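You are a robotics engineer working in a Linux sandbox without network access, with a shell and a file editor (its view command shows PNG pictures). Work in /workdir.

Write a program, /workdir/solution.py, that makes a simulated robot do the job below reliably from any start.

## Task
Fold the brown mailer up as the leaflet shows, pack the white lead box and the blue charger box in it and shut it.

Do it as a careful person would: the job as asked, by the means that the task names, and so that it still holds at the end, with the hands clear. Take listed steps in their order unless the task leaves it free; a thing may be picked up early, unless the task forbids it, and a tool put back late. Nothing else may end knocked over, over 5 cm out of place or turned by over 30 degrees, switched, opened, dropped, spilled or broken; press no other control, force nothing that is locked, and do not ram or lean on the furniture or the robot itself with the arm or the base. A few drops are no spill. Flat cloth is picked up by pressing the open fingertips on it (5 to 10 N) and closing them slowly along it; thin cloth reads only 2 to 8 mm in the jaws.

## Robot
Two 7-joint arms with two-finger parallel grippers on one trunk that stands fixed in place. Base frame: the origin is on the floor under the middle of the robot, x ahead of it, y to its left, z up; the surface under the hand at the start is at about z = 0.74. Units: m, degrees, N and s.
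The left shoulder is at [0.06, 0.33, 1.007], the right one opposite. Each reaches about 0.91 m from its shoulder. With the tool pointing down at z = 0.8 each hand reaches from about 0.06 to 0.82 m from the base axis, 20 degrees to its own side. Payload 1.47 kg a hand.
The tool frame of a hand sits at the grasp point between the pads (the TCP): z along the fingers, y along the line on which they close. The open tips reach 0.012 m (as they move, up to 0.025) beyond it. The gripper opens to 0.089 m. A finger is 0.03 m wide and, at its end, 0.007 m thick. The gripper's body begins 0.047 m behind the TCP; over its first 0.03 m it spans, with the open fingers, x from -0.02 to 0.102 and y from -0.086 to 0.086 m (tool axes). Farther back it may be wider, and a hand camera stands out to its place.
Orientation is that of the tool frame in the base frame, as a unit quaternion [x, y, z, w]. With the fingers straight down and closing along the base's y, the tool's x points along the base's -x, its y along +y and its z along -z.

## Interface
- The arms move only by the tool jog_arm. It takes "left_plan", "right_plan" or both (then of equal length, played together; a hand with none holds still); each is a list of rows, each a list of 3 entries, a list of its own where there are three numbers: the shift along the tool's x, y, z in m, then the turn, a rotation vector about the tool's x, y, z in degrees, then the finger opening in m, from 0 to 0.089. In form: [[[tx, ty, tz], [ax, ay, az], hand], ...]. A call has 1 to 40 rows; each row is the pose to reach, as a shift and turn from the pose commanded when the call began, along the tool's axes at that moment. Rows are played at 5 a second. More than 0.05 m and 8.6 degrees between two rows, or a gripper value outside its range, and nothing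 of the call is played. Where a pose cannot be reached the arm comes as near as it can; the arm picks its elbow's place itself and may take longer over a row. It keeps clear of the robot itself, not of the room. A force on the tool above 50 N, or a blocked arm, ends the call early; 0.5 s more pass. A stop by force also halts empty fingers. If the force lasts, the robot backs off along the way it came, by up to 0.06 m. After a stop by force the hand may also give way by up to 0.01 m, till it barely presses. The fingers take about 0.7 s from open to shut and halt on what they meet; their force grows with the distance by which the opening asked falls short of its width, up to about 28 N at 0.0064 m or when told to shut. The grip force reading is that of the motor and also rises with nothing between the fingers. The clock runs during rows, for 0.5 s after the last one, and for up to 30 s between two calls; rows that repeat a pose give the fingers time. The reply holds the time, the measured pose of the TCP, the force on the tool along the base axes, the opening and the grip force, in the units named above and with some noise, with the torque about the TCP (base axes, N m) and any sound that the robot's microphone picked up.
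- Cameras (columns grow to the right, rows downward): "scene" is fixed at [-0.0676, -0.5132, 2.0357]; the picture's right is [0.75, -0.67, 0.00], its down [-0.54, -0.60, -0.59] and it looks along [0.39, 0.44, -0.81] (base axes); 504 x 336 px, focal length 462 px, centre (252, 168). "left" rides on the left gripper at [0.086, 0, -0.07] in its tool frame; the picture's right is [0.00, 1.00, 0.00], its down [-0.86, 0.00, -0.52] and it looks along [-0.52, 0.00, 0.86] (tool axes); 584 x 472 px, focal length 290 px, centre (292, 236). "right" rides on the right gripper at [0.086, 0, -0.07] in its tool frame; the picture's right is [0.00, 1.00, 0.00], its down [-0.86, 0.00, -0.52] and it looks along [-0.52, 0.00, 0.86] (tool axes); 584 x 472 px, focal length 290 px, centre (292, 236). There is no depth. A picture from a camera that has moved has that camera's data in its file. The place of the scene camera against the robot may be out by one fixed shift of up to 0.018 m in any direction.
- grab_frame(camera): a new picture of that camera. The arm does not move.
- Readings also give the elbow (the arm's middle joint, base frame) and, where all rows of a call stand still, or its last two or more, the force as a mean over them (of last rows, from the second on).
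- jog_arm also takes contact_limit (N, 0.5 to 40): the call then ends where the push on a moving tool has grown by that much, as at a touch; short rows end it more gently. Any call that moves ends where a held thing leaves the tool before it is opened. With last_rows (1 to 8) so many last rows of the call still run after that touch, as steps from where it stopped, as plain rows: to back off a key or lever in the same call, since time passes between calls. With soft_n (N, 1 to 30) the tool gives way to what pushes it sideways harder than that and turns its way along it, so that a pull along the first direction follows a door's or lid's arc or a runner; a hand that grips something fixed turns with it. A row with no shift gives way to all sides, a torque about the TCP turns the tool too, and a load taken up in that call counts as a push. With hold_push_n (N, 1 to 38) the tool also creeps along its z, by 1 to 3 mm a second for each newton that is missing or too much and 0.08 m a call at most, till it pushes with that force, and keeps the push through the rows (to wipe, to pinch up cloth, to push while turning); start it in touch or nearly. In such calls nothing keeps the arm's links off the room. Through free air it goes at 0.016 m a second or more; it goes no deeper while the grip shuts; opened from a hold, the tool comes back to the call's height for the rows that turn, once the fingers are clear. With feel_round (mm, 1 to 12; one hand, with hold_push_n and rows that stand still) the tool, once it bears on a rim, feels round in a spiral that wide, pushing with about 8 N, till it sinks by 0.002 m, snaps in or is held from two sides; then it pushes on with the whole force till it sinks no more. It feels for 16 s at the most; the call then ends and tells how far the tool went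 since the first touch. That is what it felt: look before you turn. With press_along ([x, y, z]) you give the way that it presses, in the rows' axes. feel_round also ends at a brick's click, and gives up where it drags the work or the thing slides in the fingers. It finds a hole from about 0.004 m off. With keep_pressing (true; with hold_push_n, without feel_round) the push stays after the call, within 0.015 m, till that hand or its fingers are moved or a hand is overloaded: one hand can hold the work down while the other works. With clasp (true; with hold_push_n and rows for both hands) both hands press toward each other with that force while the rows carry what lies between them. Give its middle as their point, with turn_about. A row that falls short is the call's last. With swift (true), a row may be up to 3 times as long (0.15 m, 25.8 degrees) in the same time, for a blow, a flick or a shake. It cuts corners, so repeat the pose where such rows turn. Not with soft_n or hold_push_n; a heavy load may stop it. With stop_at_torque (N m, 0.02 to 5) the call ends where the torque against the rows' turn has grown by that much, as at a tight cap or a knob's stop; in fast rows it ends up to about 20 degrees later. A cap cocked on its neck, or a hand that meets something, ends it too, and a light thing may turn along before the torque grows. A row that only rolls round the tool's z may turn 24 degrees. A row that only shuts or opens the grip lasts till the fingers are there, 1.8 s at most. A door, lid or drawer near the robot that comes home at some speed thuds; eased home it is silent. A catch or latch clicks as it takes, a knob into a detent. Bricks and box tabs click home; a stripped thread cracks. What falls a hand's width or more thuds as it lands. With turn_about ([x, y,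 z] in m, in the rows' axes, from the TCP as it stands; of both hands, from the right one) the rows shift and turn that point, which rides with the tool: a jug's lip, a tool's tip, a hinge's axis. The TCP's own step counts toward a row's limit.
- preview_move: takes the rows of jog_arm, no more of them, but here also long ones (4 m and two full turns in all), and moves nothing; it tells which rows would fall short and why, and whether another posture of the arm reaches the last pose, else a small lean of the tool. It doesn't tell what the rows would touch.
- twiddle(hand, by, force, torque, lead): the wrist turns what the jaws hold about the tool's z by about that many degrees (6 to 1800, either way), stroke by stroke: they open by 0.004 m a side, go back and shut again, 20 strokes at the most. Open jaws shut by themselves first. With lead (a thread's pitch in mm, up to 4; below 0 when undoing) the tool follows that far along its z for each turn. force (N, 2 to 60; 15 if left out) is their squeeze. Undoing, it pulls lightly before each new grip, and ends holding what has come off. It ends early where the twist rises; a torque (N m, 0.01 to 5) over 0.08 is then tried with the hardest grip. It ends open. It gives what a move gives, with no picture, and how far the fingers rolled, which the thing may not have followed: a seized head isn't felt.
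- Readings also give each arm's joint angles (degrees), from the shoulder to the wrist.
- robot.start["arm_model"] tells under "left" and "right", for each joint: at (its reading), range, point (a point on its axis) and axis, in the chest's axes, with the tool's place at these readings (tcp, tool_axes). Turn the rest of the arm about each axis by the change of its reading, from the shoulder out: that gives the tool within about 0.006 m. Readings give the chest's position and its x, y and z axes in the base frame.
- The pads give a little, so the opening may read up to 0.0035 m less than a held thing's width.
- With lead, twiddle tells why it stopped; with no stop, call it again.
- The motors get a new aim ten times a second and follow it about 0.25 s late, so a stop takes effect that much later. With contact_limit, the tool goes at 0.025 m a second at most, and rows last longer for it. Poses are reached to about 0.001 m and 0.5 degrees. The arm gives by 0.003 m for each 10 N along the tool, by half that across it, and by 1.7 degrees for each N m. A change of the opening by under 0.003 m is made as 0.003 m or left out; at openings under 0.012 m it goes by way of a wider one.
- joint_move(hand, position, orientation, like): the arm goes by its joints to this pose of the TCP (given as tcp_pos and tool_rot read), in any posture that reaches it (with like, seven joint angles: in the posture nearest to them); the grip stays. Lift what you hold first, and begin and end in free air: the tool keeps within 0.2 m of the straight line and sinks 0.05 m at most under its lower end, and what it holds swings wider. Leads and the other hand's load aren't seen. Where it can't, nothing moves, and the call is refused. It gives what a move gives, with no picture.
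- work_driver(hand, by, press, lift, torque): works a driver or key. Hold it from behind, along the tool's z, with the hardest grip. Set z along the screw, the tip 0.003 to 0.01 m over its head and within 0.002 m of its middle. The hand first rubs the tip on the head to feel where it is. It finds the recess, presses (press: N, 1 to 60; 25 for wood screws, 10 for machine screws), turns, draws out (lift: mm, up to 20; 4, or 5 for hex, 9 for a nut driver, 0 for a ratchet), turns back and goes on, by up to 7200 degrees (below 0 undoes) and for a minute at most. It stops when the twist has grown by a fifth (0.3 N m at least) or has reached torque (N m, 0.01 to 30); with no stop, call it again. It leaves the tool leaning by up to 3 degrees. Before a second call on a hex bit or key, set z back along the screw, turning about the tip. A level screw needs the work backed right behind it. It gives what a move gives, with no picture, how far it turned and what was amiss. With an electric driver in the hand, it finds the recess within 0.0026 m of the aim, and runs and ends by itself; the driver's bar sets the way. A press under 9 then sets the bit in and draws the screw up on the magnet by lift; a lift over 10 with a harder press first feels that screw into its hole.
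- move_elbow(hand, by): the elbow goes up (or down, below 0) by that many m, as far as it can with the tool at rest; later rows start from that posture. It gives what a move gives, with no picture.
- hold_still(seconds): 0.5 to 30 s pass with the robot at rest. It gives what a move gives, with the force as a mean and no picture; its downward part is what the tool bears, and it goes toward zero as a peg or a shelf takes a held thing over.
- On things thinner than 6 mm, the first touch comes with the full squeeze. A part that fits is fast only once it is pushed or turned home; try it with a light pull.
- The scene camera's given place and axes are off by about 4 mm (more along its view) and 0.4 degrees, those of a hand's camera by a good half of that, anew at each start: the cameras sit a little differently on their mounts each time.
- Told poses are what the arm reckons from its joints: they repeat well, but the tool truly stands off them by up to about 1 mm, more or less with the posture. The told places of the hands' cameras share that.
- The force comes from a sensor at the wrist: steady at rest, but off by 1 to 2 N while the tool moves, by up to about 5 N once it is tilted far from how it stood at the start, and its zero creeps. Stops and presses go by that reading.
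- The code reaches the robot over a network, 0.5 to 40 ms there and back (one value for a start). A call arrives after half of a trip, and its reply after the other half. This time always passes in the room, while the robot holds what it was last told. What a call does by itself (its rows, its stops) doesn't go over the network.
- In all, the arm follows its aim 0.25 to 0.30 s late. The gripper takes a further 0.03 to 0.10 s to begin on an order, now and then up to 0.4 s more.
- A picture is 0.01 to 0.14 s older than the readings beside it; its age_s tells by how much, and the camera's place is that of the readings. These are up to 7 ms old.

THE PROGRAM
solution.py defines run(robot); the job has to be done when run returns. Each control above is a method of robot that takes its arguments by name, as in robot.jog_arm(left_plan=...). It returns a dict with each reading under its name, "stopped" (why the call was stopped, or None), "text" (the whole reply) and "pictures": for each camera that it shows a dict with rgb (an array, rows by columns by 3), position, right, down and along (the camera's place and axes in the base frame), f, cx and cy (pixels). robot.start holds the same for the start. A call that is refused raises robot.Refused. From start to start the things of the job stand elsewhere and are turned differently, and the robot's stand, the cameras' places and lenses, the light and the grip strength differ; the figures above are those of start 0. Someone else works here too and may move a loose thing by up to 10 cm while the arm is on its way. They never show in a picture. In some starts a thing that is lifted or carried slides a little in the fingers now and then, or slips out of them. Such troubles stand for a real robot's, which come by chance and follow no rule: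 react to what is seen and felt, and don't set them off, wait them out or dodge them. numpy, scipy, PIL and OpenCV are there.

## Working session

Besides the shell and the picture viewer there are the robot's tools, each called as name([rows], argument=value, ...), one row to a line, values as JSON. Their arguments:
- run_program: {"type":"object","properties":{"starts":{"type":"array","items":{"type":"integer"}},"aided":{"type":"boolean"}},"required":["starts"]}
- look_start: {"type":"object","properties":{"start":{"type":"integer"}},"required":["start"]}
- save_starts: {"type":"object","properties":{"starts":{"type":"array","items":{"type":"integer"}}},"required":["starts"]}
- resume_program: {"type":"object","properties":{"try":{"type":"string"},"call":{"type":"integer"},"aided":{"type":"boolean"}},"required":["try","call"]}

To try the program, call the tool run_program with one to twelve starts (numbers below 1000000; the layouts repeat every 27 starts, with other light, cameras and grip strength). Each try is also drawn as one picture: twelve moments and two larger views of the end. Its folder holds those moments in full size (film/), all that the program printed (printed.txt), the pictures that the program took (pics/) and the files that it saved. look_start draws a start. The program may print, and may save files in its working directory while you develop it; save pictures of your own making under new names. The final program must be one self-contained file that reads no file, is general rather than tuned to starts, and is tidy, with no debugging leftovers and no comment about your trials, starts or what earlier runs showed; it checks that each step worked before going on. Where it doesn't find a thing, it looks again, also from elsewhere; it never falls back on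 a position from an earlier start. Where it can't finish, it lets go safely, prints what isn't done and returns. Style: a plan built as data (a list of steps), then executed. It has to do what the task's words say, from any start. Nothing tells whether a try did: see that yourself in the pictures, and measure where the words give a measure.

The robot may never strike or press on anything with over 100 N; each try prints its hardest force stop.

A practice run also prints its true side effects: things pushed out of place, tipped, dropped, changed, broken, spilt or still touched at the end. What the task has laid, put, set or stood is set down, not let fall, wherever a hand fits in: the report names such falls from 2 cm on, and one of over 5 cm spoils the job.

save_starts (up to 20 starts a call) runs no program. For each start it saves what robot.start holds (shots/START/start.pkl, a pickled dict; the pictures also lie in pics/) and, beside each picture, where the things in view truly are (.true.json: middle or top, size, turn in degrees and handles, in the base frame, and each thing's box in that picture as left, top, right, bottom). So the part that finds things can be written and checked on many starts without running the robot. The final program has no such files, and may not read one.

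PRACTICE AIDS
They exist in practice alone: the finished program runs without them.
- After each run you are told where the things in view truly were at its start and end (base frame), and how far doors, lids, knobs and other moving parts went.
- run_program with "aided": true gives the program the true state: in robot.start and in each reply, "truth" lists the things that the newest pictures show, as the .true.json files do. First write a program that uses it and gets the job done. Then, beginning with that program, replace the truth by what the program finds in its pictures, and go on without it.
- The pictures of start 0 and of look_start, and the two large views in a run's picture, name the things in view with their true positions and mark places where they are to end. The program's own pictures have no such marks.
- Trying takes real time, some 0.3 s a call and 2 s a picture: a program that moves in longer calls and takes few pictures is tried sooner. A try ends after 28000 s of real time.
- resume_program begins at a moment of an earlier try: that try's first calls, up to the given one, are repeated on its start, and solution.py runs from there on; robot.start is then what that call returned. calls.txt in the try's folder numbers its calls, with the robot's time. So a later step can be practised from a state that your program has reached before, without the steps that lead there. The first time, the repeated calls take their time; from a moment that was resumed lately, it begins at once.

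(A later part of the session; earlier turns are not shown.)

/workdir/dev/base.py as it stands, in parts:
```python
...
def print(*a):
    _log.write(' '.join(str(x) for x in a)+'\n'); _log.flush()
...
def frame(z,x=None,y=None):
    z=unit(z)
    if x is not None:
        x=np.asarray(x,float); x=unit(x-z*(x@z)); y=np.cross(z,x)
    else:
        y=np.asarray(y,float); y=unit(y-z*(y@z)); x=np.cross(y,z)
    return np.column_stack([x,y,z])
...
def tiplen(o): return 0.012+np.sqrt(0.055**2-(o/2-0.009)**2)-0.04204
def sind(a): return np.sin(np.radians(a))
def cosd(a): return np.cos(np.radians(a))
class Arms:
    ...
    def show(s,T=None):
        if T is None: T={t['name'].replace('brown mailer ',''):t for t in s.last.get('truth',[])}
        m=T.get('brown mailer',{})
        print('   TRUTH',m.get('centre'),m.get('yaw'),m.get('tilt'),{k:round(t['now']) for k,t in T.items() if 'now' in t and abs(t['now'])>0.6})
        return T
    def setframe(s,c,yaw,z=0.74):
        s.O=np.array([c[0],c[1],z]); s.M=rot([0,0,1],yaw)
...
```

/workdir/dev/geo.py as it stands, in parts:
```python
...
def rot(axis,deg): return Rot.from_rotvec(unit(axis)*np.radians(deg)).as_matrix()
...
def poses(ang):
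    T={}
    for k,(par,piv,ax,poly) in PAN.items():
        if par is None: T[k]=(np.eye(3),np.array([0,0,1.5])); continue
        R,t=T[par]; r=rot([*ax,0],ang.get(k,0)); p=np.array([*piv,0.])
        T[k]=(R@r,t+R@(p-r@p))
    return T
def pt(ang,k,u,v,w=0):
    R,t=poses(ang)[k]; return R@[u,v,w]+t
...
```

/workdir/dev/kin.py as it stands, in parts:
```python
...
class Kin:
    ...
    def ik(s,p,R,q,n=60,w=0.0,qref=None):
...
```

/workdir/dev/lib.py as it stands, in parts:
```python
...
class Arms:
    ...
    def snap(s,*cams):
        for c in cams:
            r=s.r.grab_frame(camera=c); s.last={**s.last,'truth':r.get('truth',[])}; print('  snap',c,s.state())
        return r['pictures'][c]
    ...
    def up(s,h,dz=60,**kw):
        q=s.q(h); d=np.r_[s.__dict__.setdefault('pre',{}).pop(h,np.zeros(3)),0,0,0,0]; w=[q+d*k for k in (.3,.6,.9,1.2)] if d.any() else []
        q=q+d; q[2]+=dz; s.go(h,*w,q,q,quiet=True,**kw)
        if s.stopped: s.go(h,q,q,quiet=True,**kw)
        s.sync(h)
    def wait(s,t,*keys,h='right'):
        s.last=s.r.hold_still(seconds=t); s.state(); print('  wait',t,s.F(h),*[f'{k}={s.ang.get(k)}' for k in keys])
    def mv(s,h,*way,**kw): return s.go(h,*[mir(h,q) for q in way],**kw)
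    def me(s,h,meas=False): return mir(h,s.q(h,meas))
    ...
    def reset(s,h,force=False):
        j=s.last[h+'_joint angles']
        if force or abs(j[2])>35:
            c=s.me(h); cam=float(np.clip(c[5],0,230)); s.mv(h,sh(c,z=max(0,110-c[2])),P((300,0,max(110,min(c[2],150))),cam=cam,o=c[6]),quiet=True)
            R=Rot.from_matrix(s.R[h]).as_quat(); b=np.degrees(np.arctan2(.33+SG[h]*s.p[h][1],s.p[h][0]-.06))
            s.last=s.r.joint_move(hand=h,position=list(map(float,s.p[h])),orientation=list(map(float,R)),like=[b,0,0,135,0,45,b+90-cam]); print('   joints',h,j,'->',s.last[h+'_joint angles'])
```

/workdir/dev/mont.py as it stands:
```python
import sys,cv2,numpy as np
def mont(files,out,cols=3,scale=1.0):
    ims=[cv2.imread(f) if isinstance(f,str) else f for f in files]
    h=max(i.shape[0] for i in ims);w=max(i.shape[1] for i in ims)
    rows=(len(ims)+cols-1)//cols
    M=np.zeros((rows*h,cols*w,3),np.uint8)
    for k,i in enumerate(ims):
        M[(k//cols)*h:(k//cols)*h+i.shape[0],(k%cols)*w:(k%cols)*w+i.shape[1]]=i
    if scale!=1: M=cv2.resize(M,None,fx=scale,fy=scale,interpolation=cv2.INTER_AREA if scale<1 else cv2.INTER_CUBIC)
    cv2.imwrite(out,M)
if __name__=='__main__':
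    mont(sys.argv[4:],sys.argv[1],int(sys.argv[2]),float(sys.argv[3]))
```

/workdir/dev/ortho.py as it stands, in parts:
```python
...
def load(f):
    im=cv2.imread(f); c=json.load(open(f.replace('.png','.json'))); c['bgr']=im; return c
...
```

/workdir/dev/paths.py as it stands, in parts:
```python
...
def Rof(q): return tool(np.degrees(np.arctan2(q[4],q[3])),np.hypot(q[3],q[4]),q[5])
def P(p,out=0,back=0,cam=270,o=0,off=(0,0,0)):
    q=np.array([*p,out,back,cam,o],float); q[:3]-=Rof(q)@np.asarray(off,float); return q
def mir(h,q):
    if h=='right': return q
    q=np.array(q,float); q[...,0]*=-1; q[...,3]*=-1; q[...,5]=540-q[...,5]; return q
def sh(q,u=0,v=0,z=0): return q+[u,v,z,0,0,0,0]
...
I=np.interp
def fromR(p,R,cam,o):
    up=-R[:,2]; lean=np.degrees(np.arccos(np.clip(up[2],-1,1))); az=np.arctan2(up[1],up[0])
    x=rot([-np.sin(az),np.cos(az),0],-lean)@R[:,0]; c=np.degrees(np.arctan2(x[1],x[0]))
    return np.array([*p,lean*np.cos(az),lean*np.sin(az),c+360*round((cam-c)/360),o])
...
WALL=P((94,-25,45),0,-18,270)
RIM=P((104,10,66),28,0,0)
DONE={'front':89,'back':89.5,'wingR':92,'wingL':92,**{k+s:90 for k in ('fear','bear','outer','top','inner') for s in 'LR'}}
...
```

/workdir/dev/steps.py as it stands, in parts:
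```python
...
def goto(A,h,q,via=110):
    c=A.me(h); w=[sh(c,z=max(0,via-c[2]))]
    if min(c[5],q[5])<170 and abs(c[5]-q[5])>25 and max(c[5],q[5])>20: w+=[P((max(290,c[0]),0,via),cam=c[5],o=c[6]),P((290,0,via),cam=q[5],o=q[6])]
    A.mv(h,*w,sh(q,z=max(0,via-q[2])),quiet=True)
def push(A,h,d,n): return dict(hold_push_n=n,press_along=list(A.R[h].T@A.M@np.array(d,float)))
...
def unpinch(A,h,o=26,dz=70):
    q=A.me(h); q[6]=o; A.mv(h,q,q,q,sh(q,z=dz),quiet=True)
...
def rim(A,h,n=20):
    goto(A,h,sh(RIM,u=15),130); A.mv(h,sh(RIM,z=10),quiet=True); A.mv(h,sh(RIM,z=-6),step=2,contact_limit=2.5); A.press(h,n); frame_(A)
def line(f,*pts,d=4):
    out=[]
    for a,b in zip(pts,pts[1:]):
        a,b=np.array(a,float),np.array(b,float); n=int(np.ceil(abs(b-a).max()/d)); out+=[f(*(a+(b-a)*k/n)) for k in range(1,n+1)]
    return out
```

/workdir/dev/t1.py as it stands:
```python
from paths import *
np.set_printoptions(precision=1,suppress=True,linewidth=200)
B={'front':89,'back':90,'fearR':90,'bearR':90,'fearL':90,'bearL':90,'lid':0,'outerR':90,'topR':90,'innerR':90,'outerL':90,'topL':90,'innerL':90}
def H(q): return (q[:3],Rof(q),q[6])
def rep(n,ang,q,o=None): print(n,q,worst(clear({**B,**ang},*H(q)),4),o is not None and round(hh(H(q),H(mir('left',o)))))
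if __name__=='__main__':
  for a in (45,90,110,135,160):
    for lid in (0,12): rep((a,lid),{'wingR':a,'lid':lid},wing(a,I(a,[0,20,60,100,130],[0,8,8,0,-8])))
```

```bash
cd /workdir/dev; cat >> paths.py <<'E'
def twist(t,psi=70,o=0,l=0):
    ang={**DONE,'lid':l,'tuck':t}; R,_=poses(ang)['tuck']
    z=-R@[sind(psi),cosd(psi),0]; x=R@[-cosd(psi),sind(psi),0]
    return fromR(pt(ang,'tuck',62,238.5+30),frame(z,x=x),220,o)
def nudge(l,t,r=42,o=70):
    ang={**DONE,'lid':l,'tuck':t}
    return P(pt(ang,'tuck',0,238.5+r,-1.5),0,I(l+t,[60,110,165],[-10,-30,-15]),0,o,off=(0,o/2,0))
E
cat > t2.py <<'E'
from t1 import *
from kin import *
st=pickle.load(open('../shots/0/start.pkl','rb')); K={h:Kin(st,h) for h in ('left','right')}
M=rot([0,0,1],-90)
def joints(h,qs,xc=.42,q0=None):
    j=np.array(q0 or [10,-10,0,140,0,45,0.]); out=[]
    for i,q in enumerate(qs):
        q=mir(h,q); R=M@Rof(q); p=[xc,0,.74]+M@q[:3]/1000-R[:,2]*tiplen(q[6]/1000)
        if i==0: j[6]=10+90-mir(h,q)[5]
        j,e=K[h].ik(p,R,j); out.append((j.round(),round(e*1000)))
    return out
if __name__=='__main__':
  print(K['right'].rng.T)
  for psi in (30,50,70,90):
    q0=P((290,0,200),cam=200); qs=[q0+(sh(twist(0,psi),u=60)-q0)*t for t in np.linspace(0,1,8)]+[twist(t,psi) for t in range(0,101,10)]
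    J=joints('right',qs); print(psi,J[8],J[13],J[-1])
    for t in (0,90,100,110): rep(t,{**DONE,'tuck':t,'wingR':90},twist(t,psi,3),WALL)
  for l,t in ((-3,56),(25,60),(50,62),(65,62),(54,112),(66,102)): rep((l,t),{**DONE,'lid':l,'tuck':t},nudge(l,t),RIM)
E
python3 t2.py | cut -c1-200
```

```text
[[-175. -116. -175.   -3. -175.  -95. -175.]
 [ 175.  118.  175.  181.  175.  178.  175.]]
30 (array([ 19.,  -2.,   2., 124.,  36.,  53., -90.]), 0) (array([ -21.,  -32.,   60.,  151.,  127.,   21., -173.]), 0) (array([  22., -114.,  164.,  155.,  173.,   14., -103.]), 204)
0 [ 62.   60.8 211.   30.    0.5 179.9   3. ] [('tuck', -0.0), ('lid', 21.0), ('wingR', 30.1), ('innerR', 136.0)] 145
90 [ 62.   30.6 181.3  44.8 -77.6 209.8   3. ] [('tuck', -0.0), ('wingR', 5.0), ('lid', 21.0), ('outerR', 61.7)] 75
100 [ 62.   31.  176.   49.6 -84.8 215.1   3. ] [('wingR', -0.9), ('tuck', -0.0), ('lid', 19.4), ('outerR', 46.4)] 74
110 [ 62.   32.3 171.   55.8 -91.1 221.5   3. ] [('wingR', -1.4), ('tuck', -0.0), ('lid', 17.1), ('outerR', 26.0)] 71
50 (array([  21.,   -1.,   -8.,  130.,   62.,   58., -115.]), 0) (array([ -46.,  -45.,   65.,  158.,  124.,   68., -173.]), 8) (array([ -37.,  -84.,  120.,  175.,  173.,   75., -173.]), 294)
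0 [ 62.   60.8 211.   50.    0.4 179.8   3. ] [('tuck', -0.0), ('lid', 17.1), ('wingR', 28.2), ('back', 132.2)] 148
90 [ 62.   30.6 181.3  68.7 -57.6 229.6   3. ] [('tuck', -0.0), ('wingR', 1.7), ('lid', 17.0), ('outerR', 61.8)] 120
100 [ 62.   31.  176.   74.  -61.3 237.7   3. ] [('wingR', -1.5), ('tuck', -0.0), ('lid', 15.4), ('outerR', 49.6)] 118
110 [ 62.   32.3 171.   80.3 -63.5 246.8   3. ] [('wingR', -1.5), ('tuck', -0.0), ('lid', 13.3), ('outerR', 38.8)] 116
70 (array([  20.,    6.,  -16.,  132.,   80.,   74., -135.]), 0) (array([  15.,   -3.,   -8.,  149.,  102.,   66., -173.]), 126) (array([ 104.,   85.,  -68.,  164.,  173.,  128., -173.]), 250)
0 [ 62.   60.8 211.   70.    0.2 179.6   3. ] [('tuck', -0.0), ('lid', 14.5), ('wingR', 26.6), ('back', 129.6)] 153
90 [ 62.   30.6 181.3  84.4 -30.7 249.5   3. ] [('tuck', -0.0), ('wingR', 0.2), ('lid', 14.4), ('outerR', 63.7)] 124
100 [ 62.   31.  176.   87.8 -31.5 259.2   3. ] [('wingR', -1.4), ('tuck', -0.0), ('lid', 12.9), ('outerR', 54.8)] 123
110 [ 62.   32.3 171.   91.3 -31.3 269.5   3. ] [('wingR', -1.4), ('tuck', -0.0), ('lid', 10.9), ('outerR', 47.7)] 122
90 (array([  18.,   19.,  -19.,  131.,   93.,   95., -148.]), 0) (array([  36.,   20.,  -39.,  136.,   96.,  101., -173.]), 147) (array([  81.,   96.,  -76.,  146.,  173.,  155., -173.]), 207)
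0 [ 62.   60.8 211.   90.    0.  179.5   3. ] [('tuck', -0.0), ('lid', 13.6), ('wingR', 20.1), ('back', 110.6)] 153
90 [ 62.   30.6 181.3  90.   -0.  269.5   3. ] [('tuck', -0.0), ('wingR', -0.0), ('lid', 13.5), ('outerR', 65.3)] 128
100 [ 62.   31.  176.   90.   -0.  279.5   3. ] [('tuck', -0.0), ('wingR', -0.0), ('lid', 10.8), ('outerR', 60.0)] 127
110 [ 62.   32.3 171.   90.   -0.  289.5   3. ] [('tuck', -0.0), ('wingR', -0.0), ('lid', 7.8), ('outerR', 56.1)] 126
(-3, 56) [  0.   68.7 213.6   0.  -10.    0.   70. ] [('tuck', -0.8), ('lid', 40.5), ('wingR', 119.1), ('wingL', 136.6)] 90
(25, 60) [  0.    3.  188.1   0.  -20.    0.   70. ] [('tuck', -1.3), ('lid', 36.6), ('wingR', 106.7), ('front', 108.9)] 89
(50, 62) [  0.  -37.2 143.8   0.  -29.5   0.   70. ] [('tuck', -0.8), ('lid', 27.9), ('front', 57.1), ('wingR', 94.3)] 87
(65, 62) [  0.  -47.4 106.6   0.  -25.4   0.   70. ] [('tuck', 0.0), ('lid', 16.4), ('front', 30.0), ('wingR', 79.4)] 82
(54, 112) [  0.  -11.2 103.1   0.  -15.    0.   70. ] [('tuck', -0.0), ('lid', 13.8), ('front', 26.1), ('wingR', 50.5)] 50
(66, 102) [  0.  -22.   81.9   0.  -15.    0.   70. ] [('tuck', -0.0), ('lid', 1.6), ('front', 3.6), ('wingR', 48.8)] 51
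```

```bash
cd /workdir/dev; sed -i 's/x=R@\[-cosd(psi),sind(psi),0\]/x=R@[cosd(psi),-sind(psi),0]/; s/238.5+30),frame(z,x=x),220,o)/238.5+38),frame(z,x=x),30,o)/' paths.py
sed -i 's/cam=200); qs/cam=0); qs/; s/for psi in (30,50,70,90)/for psi in (20,35,50,70,90)/; s/for t in (0,90,100,110)/for t in (0,90,100)/; /for l,t in/d' t2.py; python3 t2.py | cut -c1-200
```

```text
[[-175. -116. -175.   -3. -175.  -95. -175.]
 [ 175.  118.  175.  181.  175.  178.  175.]]
20 (array([ 20.,  -1.,   4., 119.,  22.,  56., 103.]), 0) (array([  5., -19.,  38., 164.,  15., -19., 111.]), 0) (array([-78., -70., 138., 154.,  53., -85., 137.]), 0)
0 [ 62.   60.9 219.   20.    0.5  -0.1   3. ] [('tuck', -0.0), ('lid', 31.4), ('wingR', 39.5), ('innerR', 146.1)] 145
90 [ 62.   22.6 181.3  30.6 -84.1  19.8   3. ] [('tuck', -0.0), ('wingR', 8.9), ('lid', 31.4), ('innerR', 61.8)] 95
100 [ 62.   23.1 174.7  34.2 -92.8  23.5   3. ] [('tuck', -0.0), ('wingR', 0.9), ('lid', 29.6), ('outerR', 43.7)] 93
35 (array([ 22.,  -3.,  -3., 125.,  42.,  54.,  85.]), 0) (array([ 28., -18.,   9., 148., 141.,  10., -26.]), 0) (array([  5.,   8.,  27., 169., 173.,  94., -99.]), 20)
0 [ 62.   60.9 219.   35.    0.4  -0.2   3. ] [('tuck', -0.0), ('lid', 27.9), ('wingR', 36.8), ('innerR', 142.9)] 147
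90 [ 62.   22.6 181.3  51.4 -73.4  34.7   3. ] [('tuck', -0.0), ('wingR', 6.5), ('lid', 27.9), ('outerR', 61.8)] 116
100 [ 62.   23.1 174.7  56.6 -79.7  40.9   3. ] [('wingR', -1.4), ('tuck', -0.0), ('lid', 26.1), ('innerR', 45.7)] 115
50 (array([ 23.,  -2., -10., 129.,  61.,  59.,  67.]), 0) (array([ 30., -18.,  -4., 154., 118.,  32., -15.]), 0) (array([ 21.,   7.,  -5., 165., 146.,  90., -93.]), 0)
0 [ 62.   60.9 219.   50.    0.4  -0.2   3. ] [('tuck', -0.0), ('lid', 25.1), ('wingR', 35.2), ('back', 140.2)] 150
90 [ 62.   22.6 181.3  68.7 -57.6  49.6   3. ] [('tuck', -0.0), ('wingR', 4.3), ('lid', 25.0), ('outerR', 61.9)] 117
100 [ 62.   23.1 174.7  74.  -61.3  57.7   3. ] [('wingR', -1.3), ('tuck', -0.0), ('lid', 23.3), ('outerR', 48.3)] 116
70 (array([ 22.,   5., -18., 132.,  80.,  74.,  47.]), 0) (array([ 24.,  -5., -16., 150., 101.,  65., -16.]), 0) (array([ 22.,  12., -19., 154., 115.,  91., -84.]), 0)
0 [ 62.   60.9 219.   70.    0.2  -0.4   3. ] [('tuck', -0.0), ('lid', 22.5), ('wingR', 34.1), ('back', 122.7)] 155
90 [ 62.   22.6 181.3  84.4 -30.7  69.5   3. ] [('tuck', -0.0), ('wingR', 2.1), ('lid', 22.4), ('outerR', 63.8)] 120
100 [ 62.   23.1 174.7  87.8 -31.5  79.2   3. ] [('wingR', -1.4), ('tuck', -0.0), ('lid', 20.7), ('outerR', 53.5)] 119
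90 (array([ 19.,  18., -21., 132.,  93.,  96.,  33.]), 0) (array([ 20.,  16., -21., 137.,  92.,  95., -21.]), 0) (array([ 20.,  20., -21., 138.,  93.,  97., -76.]), 0)
0 [ 62.   60.9 219.   90.    0.   -0.5   3. ] [('tuck', -0.0), ('lid', 21.5), ('wingR', 28.1), ('back', 77.6)] 154
90 [ 62.   22.6 181.3  90.   -0.   89.5   3. ] [('tuck', -0.0), ('wingR', 0.1), ('lid', 21.5), ('outerR', 65.4)] 124
100 [ 62.   23.1 174.7  90.   -0.   99.5   3. ] [('tuck', -0.0), ('wingR', -0.0), ('lid', 18.7), ('outerR', 58.7)] 123
```

```bash
cd /workdir/dev; awk '$2>586 && $2<603' ../runs/056_start0/calls.txt | tr '\n' ';'
cat >> steps.py <<'E'
def crease_tuck(A,h,tmax=95):
    q=sh(twist(0,o=44),z=1.5); A.mv(h,P((150,-30,140),cam=230),quiet=True); A.reset(h,1)
    goto(A,h,P((260,20,200),cam=0,o=44),170); A.mv(h,sh(q,u=60,z=20),q,q); q[6]=0; A.mv(h,q,q,q)
    for t0,t1 in ((0,30),(30,60),(60,80),(80,tmax)): A.mv(h,*[sh(twist(t),z=1.5) for t in np.linspace(t0,t1,7)[1:]])
    A.wait(5,'lid','tuck',h=h)
    A.mv(h,*[sh(twist(t),z=1.5) for t in np.linspace(tmax,55,8)[1:]]); q=twist(55,o=30); A.mv(h,q,q,q,sh(q,u=60,z=10)); A.wait(.5,'lid','tuck',h=h)
    A.mv(h,P((260,20,200),cam=0,o=44))
E
cat > ex.py <<'E'
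from steps import *
def run(robot):
    A=Arms(robot); A.snap('scene'); A.o['right']=0; A.setframe([.428,.013],-88)
    h='left'; crease_tuck(A,h); unpinch(A,'right',34,90); rim(A,'right')
    q=nudge(-5,54); A.mv(h,sh(q,u=150,z=40),sh(q,z=30),q)
    for a,b in (((-5,54),(25,60)),((25,60),(62,62)),((62,62),(60,80)),((60,80),(55,100)),((55,100),(54,113)),((54,113),(60,107)),((60,107),(66,102))): A.mv(h,*line(nudge,a,b,d=3))
    A.wait(2,'lid','tuck'); q=A.me(h); A.mv(h,sh(q,v=-10,z=5),sh(q,v=-10,z=80)); A.wait(1,'lid','tuck'); A.snap('scene'); A.show()
E
```

```text
265 586.7 s jog_arm;266 592.2 s hold_still;267 595.7 s jog_arm;268 596.7 s hold_still;269 598.9 s jog_arm;270 600.6 s jog_arm;
```

resume_program(try="056_start0", call=268, aided=true)

```text
start 0: the program ran to its end; ended at 678 s after 34 calls; force stops 0; side effects: mailer right side is still touched; mailer right roll is still touched; mailer flap is still touched; picture: runs/057_start0/film.png
truly, at the start (base frame, m): brown mailer middle [0.494, 0.072, 0.741], turned -79.0 degrees; white lead box middle [0.563, 0.469, 0.749], turned 119.0 degrees; brown mailer inside top [0.498, 0.073, 0.743], turned -79.0 degrees; blue charger box middle [0.595, -0.254, 0.751], turned 138.0 degrees; brown mailer left inner wall middle [0.455, 0.27, 0.741], turned to 0.0 degrees (shut 90.0, open 0.0); brown mailer left wall top middle [0.461, 0.236, 0.741], turned to 0.0 degrees (shut 90.0, open 0.0); brown mailer left outer wall middle [0.468, 0.2, 0.741], turned to -0.0 degrees (shut 90.0, open 0.0); brown mailer left back ear middle [0.559, 0.208, 0.741], turned to 0.0 degrees (shut 90.0, open 0.0); brown mailer left front ear middle [0.382, 0.173, 0.741], turned to -0.0 degrees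 (shut 90.0, open 0.0); brown mailer left lid wing middle [0.651, 0.216, 0.741], turned to 0.0 degrees (shut 90.0, open 0.0); brown mailer back wall middle [0.584, 0.09, 0.741], turned to -0.0 degrees (shut 90.0, open 0.0); brown mailer front wall middle [0.404, 0.054, 0.741], turned to 0.0 degrees (shut 90.0, open 0.0); brown mailer lid middle [0.672, 0.107, 0.741], turned to -0.0 degrees (shut 90.0, open 0.0); brown mailer tuck flap middle [0.756, 0.124, 0.741], turned to -0.0 degrees (shut 90.0, open 0.0); brown mailer right back ear middle [0.606, -0.03, 0.741], turned to 0.0 degrees (shut 90.0, open 0.0); brown mailer right outer wall middle [0.519, -0.057, 0.741], turned to -0.0 degrees (shut 90.0, open 0.0)
truly, at the end (base frame, m): brown mailer middle [0.428, 0.013, 0.741], turned -88.0 degrees; white lead box middle [0.563, 0.469, 0.749], turned 119.0 degrees; brown mailer inside top [0.432, 0.013, 0.743], turned -88.0 degrees; blue charger box middle [0.595, -0.254, 0.751], turned 138.0 degrees; brown mailer right wall top middle [0.431, -0.082, 0.807], turned to 89.0 degrees (shut 90.0, open 0.0); brown mailer right outer wall middle [0.432, -0.085, 0.774], turned to 89.7 degrees (shut 90.0, open 0.0); brown mailer right inner wall middle [0.431, -0.078, 0.775], turned to 90.4 degrees (shut 90.0, open 0.0); brown mailer right lid wing middle [0.469, -0.072, 0.865], turned to 89.8 degrees (shut 90.0, open 0.0); brown mailer right back ear middle [0.465, -0.081, 0.773], turned to 89.5 degrees (shut 90.0, open 0.0); brown mailer tuck flap middle [0.465, 0.015, 0.932], turned to 69.6 degrees (shut 90.0, open 0.0); brown mailer lid middle [0.49, 0.015, 0.864], turned to -0.6 degrees (shut 90.0, open 0.0); brown mailer left lid wing middle [0.463, 0.102, 0.865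], turned to 89.1 degrees (shut 90.0, open 0.0); brown mailer back wall middle [0.488, 0.015, 0.774], turned to 88.9 degrees (shut 90.0, open 0.0); brown mailer front wall middle [0.369, 0.011, 0.774], turned to 89.5 degrees (shut 90.0, open 0.0); brown mailer left wall top middle [0.425, 0.108, 0.807], turned to 87.5 degrees (shut 90.0, open 0.0); brown mailer left front ear middle [0.392, 0.107, 0.773], turned to 89.5 degrees (shut 90.0, open 0.0)
truly, parts that move: brown mailer left inner wall turns from 90 (shut) to 0 (open) degrees: 0 at the start, 0 to 92.5 on the way, 91.9 at the end; brown mailer left wall top turns from 90 (shut) to 0 (open) degrees: 0 at the start, 0 to 88 on the way, 87.5 at the end; brown mailer left outer wall turns from 90 (shut) to 0 (open) degrees: -0 at the start, -0 to 90.4 on the way, 89.6 at the end; brown mailer left back ear turns from 90 (shut) to 0 (open) degrees: 0 at the start, 0 to 0 on the way, 0 at the end; brown mailer left front ear turns from 90 (shut) to 0 (open) degrees: -0 at the start, -0 to 90 on the way, 89.5 at the end; brown mailer left lid wing turns from 90 (shut) to 0 (open) degrees: 0 at the start, 0 to 151 on the way, 89.1 at the end; brown mailer back wall turns from 90 (shut) to 0 (open) degrees: -0 at the start, -0 to 91.2 on the way, 88.9 at the end; brown mailer front wall turns from 90 (shut) to 0 (open) degrees: 0 at the start, 0 to 89.5 on the way, 89.5 at the end
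```

```bash
cd /workdir; dev/L | cut -c1-220
```

```text
/workdir/runs/057_start0/
  snap scene topR=90 fearR=90 innerR=90 outerR=90 bearR=90 wingL=89 wingR=90 front=89 topL=88 outerL=90 back=89 innerL=92 MOVED [-13. 428.] 2 tilt0
   joints left [120.4, 64.6, -109.5, 137.2, 58.8, 83.5, -157.8] -> [4.0, -16.8, -1.0, 145.3, -0.3, 51.6, -134.4]
t616  l[-62.4  60.6 220.1] e[-0.4 -0.3 -0.4] F[-0.2  0.8  0. ] o42 j[-20, 4, 24, 47]   
t617  l[-62.1  61.4 220. ] e[-0.1  0.5 -0.5] F[0.3 0.7 0.1] o3 j[-20, 4, 23, 47]   
t618  l[-61.2  41.2 215.6] e[ 0.8 -0.7  0. ] F[ 0.4 -0.9 -0.2] o3 j[-19, -5, 24, 12]   tuck=27 lid=2
t620  l[-61.7  28.  201.7] e[ 0.3  0.1 -0.1] F[ 1.7 -0.7 -0.1] o3 j[-18, -5, 23, -30] |r F[-2.  1.  0.]   tuck=59
t622  l[-61.6  24.1 189.1] e[ 0.4  0.9 -0.3] F[ 2.3 -0.6 -0.2] o3 j[-18, 1, 22, -59] |r F[-2.  1.  1.]   tuck=80 lid=0
t624  l[-61.7  23.6 178.8] e[ 0.3  0.9 -0.7] F[ 2.2 -0.7  0. ] o3 j[-19, 9, 21, -80] |r F[-3.  1.  1.]   tuck=95
  wait 5 [ 2.  -0.6  0. ] lid=0.2 tuck=95.1
t632  l[-62.2  30.1 204.7] e[-0.2  0.5  0.1] F[ 1.3  0.9 -0.4] o3 j[-17, -6, 22, -23] |r F[-2. -0.  1.]   tuck=56
t633  l[-123.1   30.3  213.5] e[-1.1  0.6  0.5] F[-0.2  1.  -0.3] o30 j[-22, -8, 15, -21]   
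  wait 0.5 [-0.2  0.9 -0.4] lid=-0.3 tuck=54.5
t638  l[-259.5   20.8  199.9] e[ 0.5  0.8 -0.1] F[-0.1  0.8 -0.2] o45 j[-46, -25, 48, 83]   fearL=90
t654  r[104.5  10.6  64.4] e[0.5 0.6 4.4] F[ 0.3 -1.   0.8] o0 j[13, 6, 10, 70] touch  
t657  r[105.3  11.2  63.3] e[-1.8  5.4 -1.1] F[ 0.1 -0.3 19.9] o0 j[13, 6, 10, 67]   
frame [0.428, 0.013, 0.742] -88.0
t660  l[ -0.1  74.1 216.4] e[-0.1 -0.5  0.9] F[-0.1  0.4 -0.2] o70 j[-75, -24, 104, 114] |r F[ 1. -0. 20.]   
t662  l[  0.4   3.  187.5] e[ 0.4 -0.  -0.6] F[0.6 1.1 1.4] o70 j[-37, -27, 78, 124] |r F[ 1. -0. 20.]   tuck=78 lid=14 back=91
t666  l[  0.  -46.  114.4] e[0.  0.1 0.1] F[ 0.4 -0.5  2.7] o70 j[-32, -33, 87, 130] |r F[ 1. -1. 20.]   tuck=127 lid=16
t667  l[  0.1 -35.2 106.2] e[ 0.1  0.4 -0.1] F[-0.3 -0.4  1.5] o70 j[-39, -29, 91, 127] |r F[ 1. -0. 19.]   tuck=138 lid=10
t669  l[ -0.  -20.3 105.3] e[-0.  -0.  -0.8] F[-0.2 -1.1  0.1] o70 j[-47, -25, 95, 124] |r F[ 1. -0. 19.]   tuck=117 lid=-1 back=88
t671  l[ -0.1 -10.5 103.6] e[-0.1 -0.   0.7] F[-0.2 -0.9  0.9] o70 j[-55, -24, 100, 122] |r F[ 1. -0. 19.]   tuck=126 lid=-6
t672  l[  0.1 -16.9  93.5] e[0.1 0.2 0.7] F[ 0.5 -0.4  1.2] o70 j[-55, -25, 101, 122] |r F[ 1. -0. 19.]   tuck=132 lid=-1
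t673  l[ -0.1 -21.2  82. ] e[-0.1  0.8  0.1] F[ 0.1 -0.3  1. ] o70 j[-56, -25, 104, 122] |r F[ 1. -0. 20.]   tuck=135
  wait 2 [ 1.1 -0.3 19.1] lid=-0.2 tuck=134.7
t677  l[ -1.2 -31.7 162.2] e[-1.  -0.5  0.2] F[-0.3  0.1 -0.2] o70 j[-33, -25, 78, 124] |r F[ 1. -1. 19.]   tuck=70
  wait 1 [ 1.3 -0.4 19.2] lid=-0.6 tuck=69.6
  snap scene 
   ANG topR=89 fearR=90 innerR=90 outerR=90 bearR=90 wingL=89 wingR=90 front=90 topL=88 outerL=90 back=89 innerL=92 tuck=70 lid=-1 fearL=90
```

```bash
cd /workdir/dev; awk '$2>636 && $2<661' ../runs/057_start0/calls.txt | tr '\n' ';'
cat >> paths.py <<'E'
def lidpush(l,lean,o=89,d=32):
    return P(pt({**DONE,'lid':l},'lid',0,238.5-d,-1.5),0,lean,0,o,off=(0,-o/2,0))
def corner(l,t,d=32,r=37):
    ang={**DONE,'lid':l,'tuck':t}; e=pt(ang,'tuck',0,238.5+r,-1.5)-pt(ang,'lid',0,238.5-d,-1.5)
    return lidpush(l,np.degrees(np.arctan2(e[2],-e[1])),np.linalg.norm(e),d)
E
python3 - <<'E'
import sys; sys.path.insert(0,'/workdir/dev')
from t1 import *
for l,t,q in [(l,t,lidpush(l,I(l,[0,52],[32,12]))) for l in (-5,10,30,52) for t in (40,70)]+[(l,t,corner(l,t)) for l,t in ((52,40),(52,80),(52,113),(60,108),(68,102))]+[(68,98,lidpush(68,-10,80)),(90,90,lidpush(90,-15,80))]:
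    rep((l,t),{**DONE,'lid':l,'tuck':t},q,RIM)
E
cat >> steps.py <<'E'
def shut(A,h):
    q=lidpush(-6,32); A.mv(h,sh(q,u=170,z=20,v=10),sh(q,z=20,v=10),q)
    f=lambda l:lidpush(l,I(l,[0,52],[32,12]))
    for a,b in ((-6,10),(10,25),(25,52)): A.mv(h,*line(f,(a,),(b,),d=3))
    A.mv(h,corner(52,35))
    for a,b in (((52,35),(52,80)),((52,80),(52,113)),((52,113),(60,109)),((60,109),(68,102))): A.mv(h,*line(corner,a,b,d=3))
    c=corner(68,102); A.mv(h,*line(lidpush,(68,c[4],c[6]),(68,-10,70),d=4))
    for a,b in ((68,80),(80,89)): A.mv(h,*line(lambda l:lidpush(l,-10,70),(a,),(b,),d=2))
    A.wait(2,'lid','tuck',h=h); q=A.me(h); A.mv(h,*[q]*12,**push(A,h,[0,0,-1],15)); A.wait(3,'lid','tuck',h=h); A.up(h,70); A.wait(5,'lid','tuck',h=h)
E
cat > ex.py <<'E'
from steps import *
def run(robot):
    A=Arms(robot); A.snap('scene'); A.o['right']=0; A.setframe([.428,.013],-88)
    h='left'; A.reset(h,1); shut(A,h); A.up('right',80); A.wait(20,'lid','tuck'); A.snap('scene'); A.show()
E
```

```text
284 637.7 s jog_arm;285 639.9 s jog_arm;286 649.0 s jog_arm;287 651.2 s jog_arm;288 652.2 s jog_arm;289 654.4 s jog_arm;290 657.0 s jog_arm;291 659.7 s jog_arm;(-5, 40) [  0.   31.3 172.1   0.   32.    0.   89. ] [('lid', 0.0), ('tuck', 2.5), ('wingR', 55.4), ('wingL', 74.3)] 84
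(-5, 70) [  0.   31.3 172.1   0.   32.    0.   89. ] [('lid', 0.0), ('tuck', 13.9), ('wingR', 55.4), ('wingL', 74.3)] 84
(10, 40) [  0.    8.1 169.1   0.   28.2   0.   89. ] [('lid', 0.0), ('tuck', 9.7), ('wingR', 57.0), ('wingL', 76.2)] 74
(10, 70) [  0.    8.1 169.1   0.   28.2   0.   89. ] [('lid', 0.0), ('tuck', 11.0), ('wingR', 57.0), ('wingL', 76.2)] 74
(30, 40) [  0.  -21.8 154.5   0.   20.5   0.   89. ] [('lid', -0.0), ('tuck', 3.5), ('wingR', 60.2), ('back', 77.3)] 63
(30, 70) [  0.  -21.8 154.5   0.   20.5   0.   89. ] [('lid', -0.0), ('tuck', 14.7), ('wingR', 60.2), ('back', 77.3)] 63
(52, 40) [  0.  -48.1 128.    0.   12.    0.   89. ] [('lid', 0.0), ('tuck', 1.4), ('wingR', 64.9), ('front', 76.0)] 54
(52, 70) [  0.  -48.1 128.    0.   12.    0.   89. ] [('lid', 0.0), ('tuck', 27.8), ('wingR', 64.9), ('front', 76.0)] 54
(52, 40) [  0.  -36.1 128.4   0.   17.    0.   65.9] [('tuck', 0.0), ('lid', 0.0), ('front', 70.5), ('wingR', 74.0)] 55
(52, 80) [ -0.  -32.  116.4   0.   -4.9   0.   54.9] [('tuck', 0.0), ('lid', 0.0), ('front', 45.9), ('wingR', 67.9)] 58
(52, 113) [ -0.  -23.3 110.5   0.  -23.9   0.   40.8] [('tuck', 0.1), ('lid', 0.1), ('front', 34.1), ('wingR', 64.5)] 67
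(60, 108) [ -0.  -30.3  98.9   0.  -28.9   0.   43.2] [('lid', -0.1), ('tuck', -0.1), ('front', 18.5), ('wingR', 64.9)] 74
(68, 102) [ -0.  -35.9  86.4   0.  -33.4   0.   45.9] [('tuck', 0.0), ('lid', 0.0), ('front', 2.5), ('wingR', 65.5)] 83
(68, 98) [ -0.  -56.1  92.1   0.  -10.    0.   80. ] [('lid', 0.0), ('tuck', 26.3), ('front', 38.5), ('wingR', 65.6)] 66
(90, 90) [ -0.  -62.3  57.7   0.  -15.    0.   80. ] [('lid', 0.0), ('tuck', 29.8), ('front', 34.2), ('table', 45.8)] 70
```

resume_program(try="057_start0", call=290, aided=true)

```text
start 0: the program ran to its end; ended at 725 s after 23 calls; force stops 0; side effects: none; picture: runs/058_start0/film.png
truly, at the start (base frame, m): brown mailer middle [0.494, 0.072, 0.741], turned -79.0 degrees; white lead box middle [0.563, 0.469, 0.749], turned 119.0 degrees; brown mailer inside top [0.498, 0.073, 0.743], turned -79.0 degrees; blue charger box middle [0.595, -0.254, 0.751], turned 138.0 degrees; brown mailer left inner wall middle [0.455, 0.27, 0.741], turned to 0.0 degrees (shut 90.0, open 0.0); brown mailer left wall top middle [0.461, 0.236, 0.741], turned to 0.0 degrees (shut 90.0, open 0.0); brown mailer left outer wall middle [0.468, 0.2, 0.741], turned to -0.0 degrees (shut 90.0, open 0.0); brown mailer left back ear middle [0.559, 0.208, 0.741], turned to 0.0 degrees (shut 90.0, open 0.0); brown mailer left front ear middle [0.382, 0.173, 0.741], turned to -0.0 degrees (shut 90.0, open 0.0); brown mailer left lid wing middle [0.651, 0.216, 0.741], turned to 0.0 degrees (shut 90.0, open 0.0); brown mailer back wall middle [0.584, 0.09, 0.741], turned to -0.0 degrees (shut 90.0, open 0.0); brown mailer front wall middle [0.404, 0.054, 0.741], turned to 0.0 degrees (shut 90.0,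 open 0.0); brown mailer lid middle [0.672, 0.107, 0.741], turned to -0.0 degrees (shut 90.0, open 0.0); brown mailer tuck flap middle [0.756, 0.124, 0.741], turned to -0.0 degrees (shut 90.0, open 0.0); brown mailer right back ear middle [0.606, -0.03, 0.741], turned to 0.0 degrees (shut 90.0, open 0.0); brown mailer right outer wall middle [0.519, -0.057, 0.741], turned to -0.0 degrees (shut 90.0, open 0.0)
truly, at the end (base frame, m): brown mailer middle [0.428, 0.013, 0.741], turned -88.0 degrees; white lead box middle [0.563, 0.469, 0.749], turned 119.0 degrees; brown mailer inside top [0.432, 0.014, 0.743], turned -88.0 degrees; blue charger box middle [0.595, -0.254, 0.751], turned 138.0 degrees; brown mailer right wall top middle [0.432, -0.082, 0.807], turned to 88.9 degrees (shut 90.0, open 0.0); brown mailer lid middle [0.429, 0.013, 0.804], turned to 91.1 degrees (shut 90.0, open 0.0); brown mailer front wall middle [0.369, 0.011, 0.774], turned to 89.3 degrees (shut 90.0, open 0.0); brown mailer tuck flap middle [0.372, 0.011, 0.773], turned to 88.5 degrees (shut 90.0, open 0.0); brown mailer right lid wing middle [0.432, -0.074, 0.78], turned to 89.8 degrees (shut 90.0, open 0.0); brown mailer right outer wall middle [0.432, -0.085, 0.774], turned to 89.6 degrees (shut 90.0, open 0.0); brown mailer left wall top middle [0.425, 0.109, 0.807], turned to 87.5 degrees (shut 90.0, open 0.0); brown mailer left front ear middle [0.392, 0.107, 0.773], turned to 89.5 degrees (shut 90.0, open 0.0); brown mailer left lid wing middle [0.426, 0.101, 0.78], turned to 89.1 degrees (shut 90.0, open 0.0); brown mailer left inner wall middle [0.425, 0.105, 0.775], turned to 91.9 degrees (shut 90.0, open 0.0); brown mailer left outer wall middle [0.425, 0.112, 0.774], turned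 to 89.6 degrees (shut 90.0, open 0.0); brown mailer back wall middle [0.487, 0.016, 0.774], turned to 91.1 degrees (shut 90.0, open 0.0)
truly, parts that move: brown mailer left inner wall turns from 90 (shut) to 0 (open) degrees: 0 at the start, 0 to 91.9 on the way, 91.9 at the end; brown mailer left wall top turns from 90 (shut) to 0 (open) degrees: 0 at the start, 0 to 87.5 on the way, 87.5 at the end; brown mailer left outer wall turns from 90 (shut) to 0 (open) degrees: -0 at the start, -0 to 89.6 on the way, 89.6 at the end; brown mailer left back ear turns from 90 (shut) to 0 (open) degrees: 0 at the start, 0 to 0 on the way, 0 at the end; brown mailer left front ear turns from 90 (shut) to 0 (open) degrees: -0 at the start, -0 to 89.5 on the way, 89.5 at the end; brown mailer left lid wing turns from 90 (shut) to 0 (open) degrees: 0 at the start, 0 to 89.3 on the way, 89.1 at the end; brown mailer back wall turns from 90 (shut) to 0 (open) degrees: -0 at the start, -0 to 91.2 on the way, 91.1 at the end; brown mailer front wall turns from 90 (shut) to 0 (open) degrees: 0 at the start, 0 to 89.5 on the way, 89.3 at the end
```

```bash
cd /workdir; dev/L | cut -c1-220
```

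```text
/workdir/runs/058_start0/
  snap scene topR=89 outerR=90 wingR=90 fearR=90 back=89 front=90 tuck=54 wingL=89 topL=88 innerL=92 outerL=90 MOVED [-13. 428.] 2 tilt0
   joints left [-45.4, -25.4, 48.2, 133.6, 20.7, 65.2, 82.9] -> [1.8, -18.0, 0.9, 144.6, 0.4, 53.2, 94.5]
t664  l[ -0.1  32.4 172.1] e[-0.1 -0.3  0.3] F[-0.1  0.4 -0.4] o89 j[21, 34, 12, 124] |r F[ 1. -1. 20.]   
t666  l[ -0.5   8.6 169.1] e[-0.5  0.5 -0. ] F[ 0.1  1.8 -0.9] o89 j[22, 27, 13, 124] |r F[ 1. -1. 20.]   lid=6 back=91
t667  l[  0.  -13.4 159.7] e[0.  1.3 0.6] F[-0.2  3.3  0.1] o89 j[24, 19, 13, 125] |r F[ 1. -1. 20.]   lid=21
t669  l[  0.1 -47.6 128.8] e[0.1 0.6 0.8] F[-0.3  2.2  1.1] o89 j[27, 10, 14, 130] |r F[ 1. -1. 20.]   lid=49 fearL=90
t670  l[ -0.3 -35.3 130.9] e[-0.3  0.7  0.9] F[0.  0.8 2. ] o67 j[25, 16, 14, 126] |r F[ 1. -1. 20.]   
t674  l[  0.2 -32.3 117.5] e[ 0.2 -0.4  1.1] F[-0.3 -0.9  1.3] o56 j[30, 3, 14, 141] |r F[ 1. -1. 19.]   tuck=78
t677  l[  0.6 -24.2 111.6] e[ 0.6 -1.   1.1] F[-1.3 -2.4  2.6] o42 j[32, -1, 16, 170] |r F[ 1. -1. 20.]   tuck=109 lid=51
t681  l[  0.6 -29.7  99.9] e[0.6 0.2 1.1] F[ 1.5 -0.4  2.1] o42 j[-37, -27, 91, 143] |r F[ 1. -0. 20.]   lid=58
t682  l[  0.  -35.3  87.4] e[0.  0.6 1. ] F[0.7 1.  2. ] o45 j[-38, -32, 95, 147] |r F[ 1. -0. 19.]   tuck=104 lid=65
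t684  l[  0.4 -50.1  93.9] e[0.4 1.1 0.9] F[-0.5  2.2  1.2] o70 j[-51, -13, 99, 134] |r F[ 1. -1. 20.]   
t686  l[  0.5 -56.   77. ] e[0.5 0.4 0.6] F[1.2 1.3 1.6] o70 j[-55, -15, 105, 133] |r F[ 1. -1. 20.]   tuck=99 lid=78
t687  l[  0.4 -57.4  63.6] e[0.4 0.6 0.2] F[0.2 0.3 1.8] o70 j[-60, -17, 110, 131] |r F[ 1. -1. 20.]   tuck=92 lid=88
  wait 2 [-0.1  0.7  1.3] lid=87.5 tuck=92.1
t693  l[  0.8 -51.2  54.8] e[ 0.8  6.9 -8.6] F[-3.8  5.  14.7] o74 j[-64, -19, 114, 129] |r F[ 1. -0. 20.]   tuck=88 lid=91
  wait 3 [-3.7  4.9 14.7] lid=91.2 tuck=88.5
  wait 5 [ 0.   0.5 -0.2] lid=91.1 tuck=88.5
  wait 20 [ 0.3 -0.6  0.4] lid=91.1 tuck=88.5
  snap scene 
   ANG topR=89 outerR=90 wingR=90 fearR=90 lid=91 back=91 front=89 tuck=88 wingL=89 topL=88 innerL=92 outerL=90 fearL=90
```

```bash
cd /workdir; ls runs/058_start0/pics; python3 - <<'E'
import cv2
im=cv2.imread('/workdir/runs/058_start0/film.png'); cv2.imwrite('/workdir/dev/m.png',im[600:])
E
```

```text
343_scene.json
343_scene.png
366_scene.json
366_scene.png
```

View /workdir/dev/m.png

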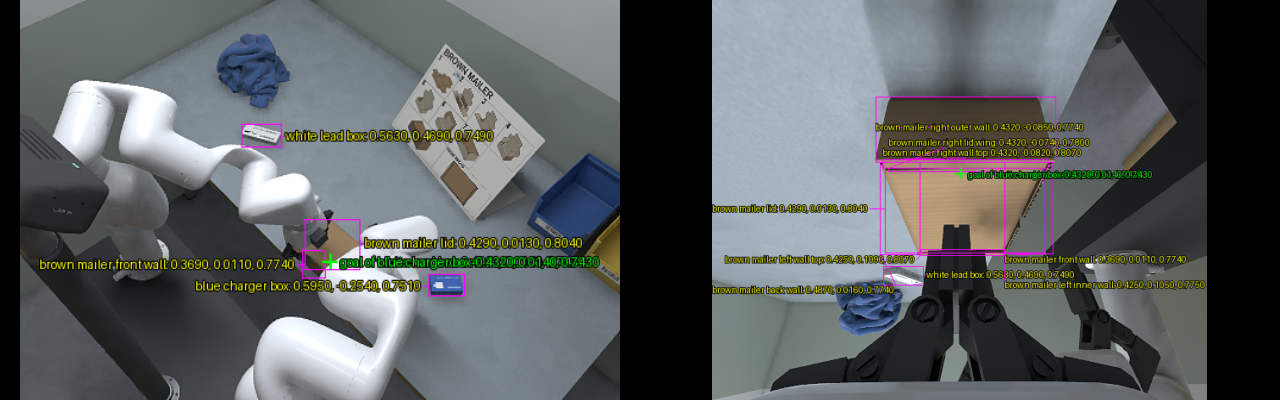

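```bash
cd /workdir; python3 - <<'E'
import json,glob,numpy as np
for i in range(14):
    T={}
    for f in glob.glob(f'shots/{i}/pics/*.true.json'):
        d=json.load(open(f)); d=d if isinstance(d,list) else d.get('things',d)
        for t in d: T[t['name']]=t
    m=T['brown mailer']; c=np.array(m['centre'][:2]); a=np.radians(m['yaw']); M=np.array([[np.cos(a),np.sin(a)],[-np.sin(a),np.cos(a)]])
    s=f"{i:2d} blank {c} {m['yaw']:5.0f}"
    for k in ('white lead box','blue charger box'):
        if k in T: p=np.array(T[k]['centre'][:2]); s+=f" | {k[:5]} {p} {T[k]['yaw']:4.0f} uv{(M@(p-c)*1000).round()}"
    print(s,[k for k in T if 'mailer' not in k and 'box' not in k])
print(T['white lead box'],T['blue charger box'],m)
E
python3 dev/mont.py dev/m.png 4 0.8 $(for i in 0 1 2 3 4 5 6 7 8 9 10 11 12 13; do echo shots/$i/pics/000_scene.png; done)
```

```text
 0 blank [0.494 0.072]   -79 | white [0.563 0.469]  119 uv[-377.  143.] | blue  [ 0.595 -0.254]  138 uv[339.  37.] []
 1 blank [ 0.419 -0.012]  -123 | white [0.473 0.291]   29 uv[-284. -120.] | blue  [ 0.47  -0.399]  -48 uv[297. 254.] []
 2 blank [ 0.397 -0.091]   -68 | white [0.44  0.238]  -51 uv[-289.  163.] | blue  [ 0.408 -0.439]  -56 uv[ 327. -120.] []
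 3 blank [0.512 0.141]   -94 | white [0.621 0.362] -108 uv[-228.   93.] | blue  [ 0.564 -0.291]  116 uv[427.  82.] []
 4 blank [0.456 0.027]   -82 | white [0.549 0.334]   73 uv[-291.  135.] | blue  [ 0.518 -0.284]  -81 uv[317.  18.] []
 5 blank [0.373 0.09 ]  -122 | white [0.482 0.393] -122 uv[-315.  -68.] | blue  [ 0.532 -0.279]   45 uv[229. 330.] []
 6 blank [0.501 0.069]  -144 | white [0.486 0.448]  -12 uv[-211. -315.] | blue  [ 0.496 -0.311]  -33 uv[227. 304.] []
 7 blank [ 0.422 -0.045]  -159 | white [0.507 0.277]  -49 uv[-195. -270.] | blue  [ 0.501 -0.43 ] -142 uv[ 64. 388.] []
 8 blank [0.515 0.008]   -46 | white [0.597 0.399] -165 uv[-224.  331.] | blue  [ 0.588 -0.284]  -17 uv[ 261. -150.] []
 9 blank [0.462 0.18 ]   -65 | white [0.55  0.449] -109 uv[-207.  193.] | blue  [ 0.555 -0.199] -104 uv[383. -76.] []
10 blank [ 0.504 -0.1  ]   -74 | white [0.578 0.186]   85 uv[-255.  150.] | blue  [ 0.528 -0.473]  -63 uv[365. -80.] []
11 blank [0.378 0.137]   -78 | white [0.504 0.447]   14 uv[-277.  188.] | blue  [ 0.496 -0.321]   92 uv[473.  20.] ['blue t-shirt']
12 blank [ 0.496 -0.076]   -81 | white [0.562 0.268]  -23 uv[-329.  119.] | blue  [ 0.57  -0.411]   78 uv[342.  21.] []
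13 blank [0.38  0.121]   -82 | white [0.485 0.462]   62 uv[-323.  151.] | blue  [ 0.511 -0.268]   -2 uv[403.  76.] []
{'name': 'white lead box', 'centre': [0.485, 0.462, 0.749], 'size': [0.115, 0.044, 0.019], 'yaw': 62.0, 'tilt': 0, 'foot_top_z': [0.74, 0.759], 'box': [280, 142, 396, 230]} {'name': 'blue charger box', 'centre': [0.511, -0.268, 0.751], 'size': [0.08, 0.048, 0.022], 'yaw': -2.0, 'tilt': 0, 'foot_top_z': [0.74, 0.762]} {'name': 'brown mailer', 'centre': [0.38, 0.121, 0.741], 'size': [0.196, 0.118, 0.003], 'yaw': -82.0, 'tilt': 0, 'foot_top_z': [0.74, 0.743], 'box': [0, 0, 104, 144]}
```

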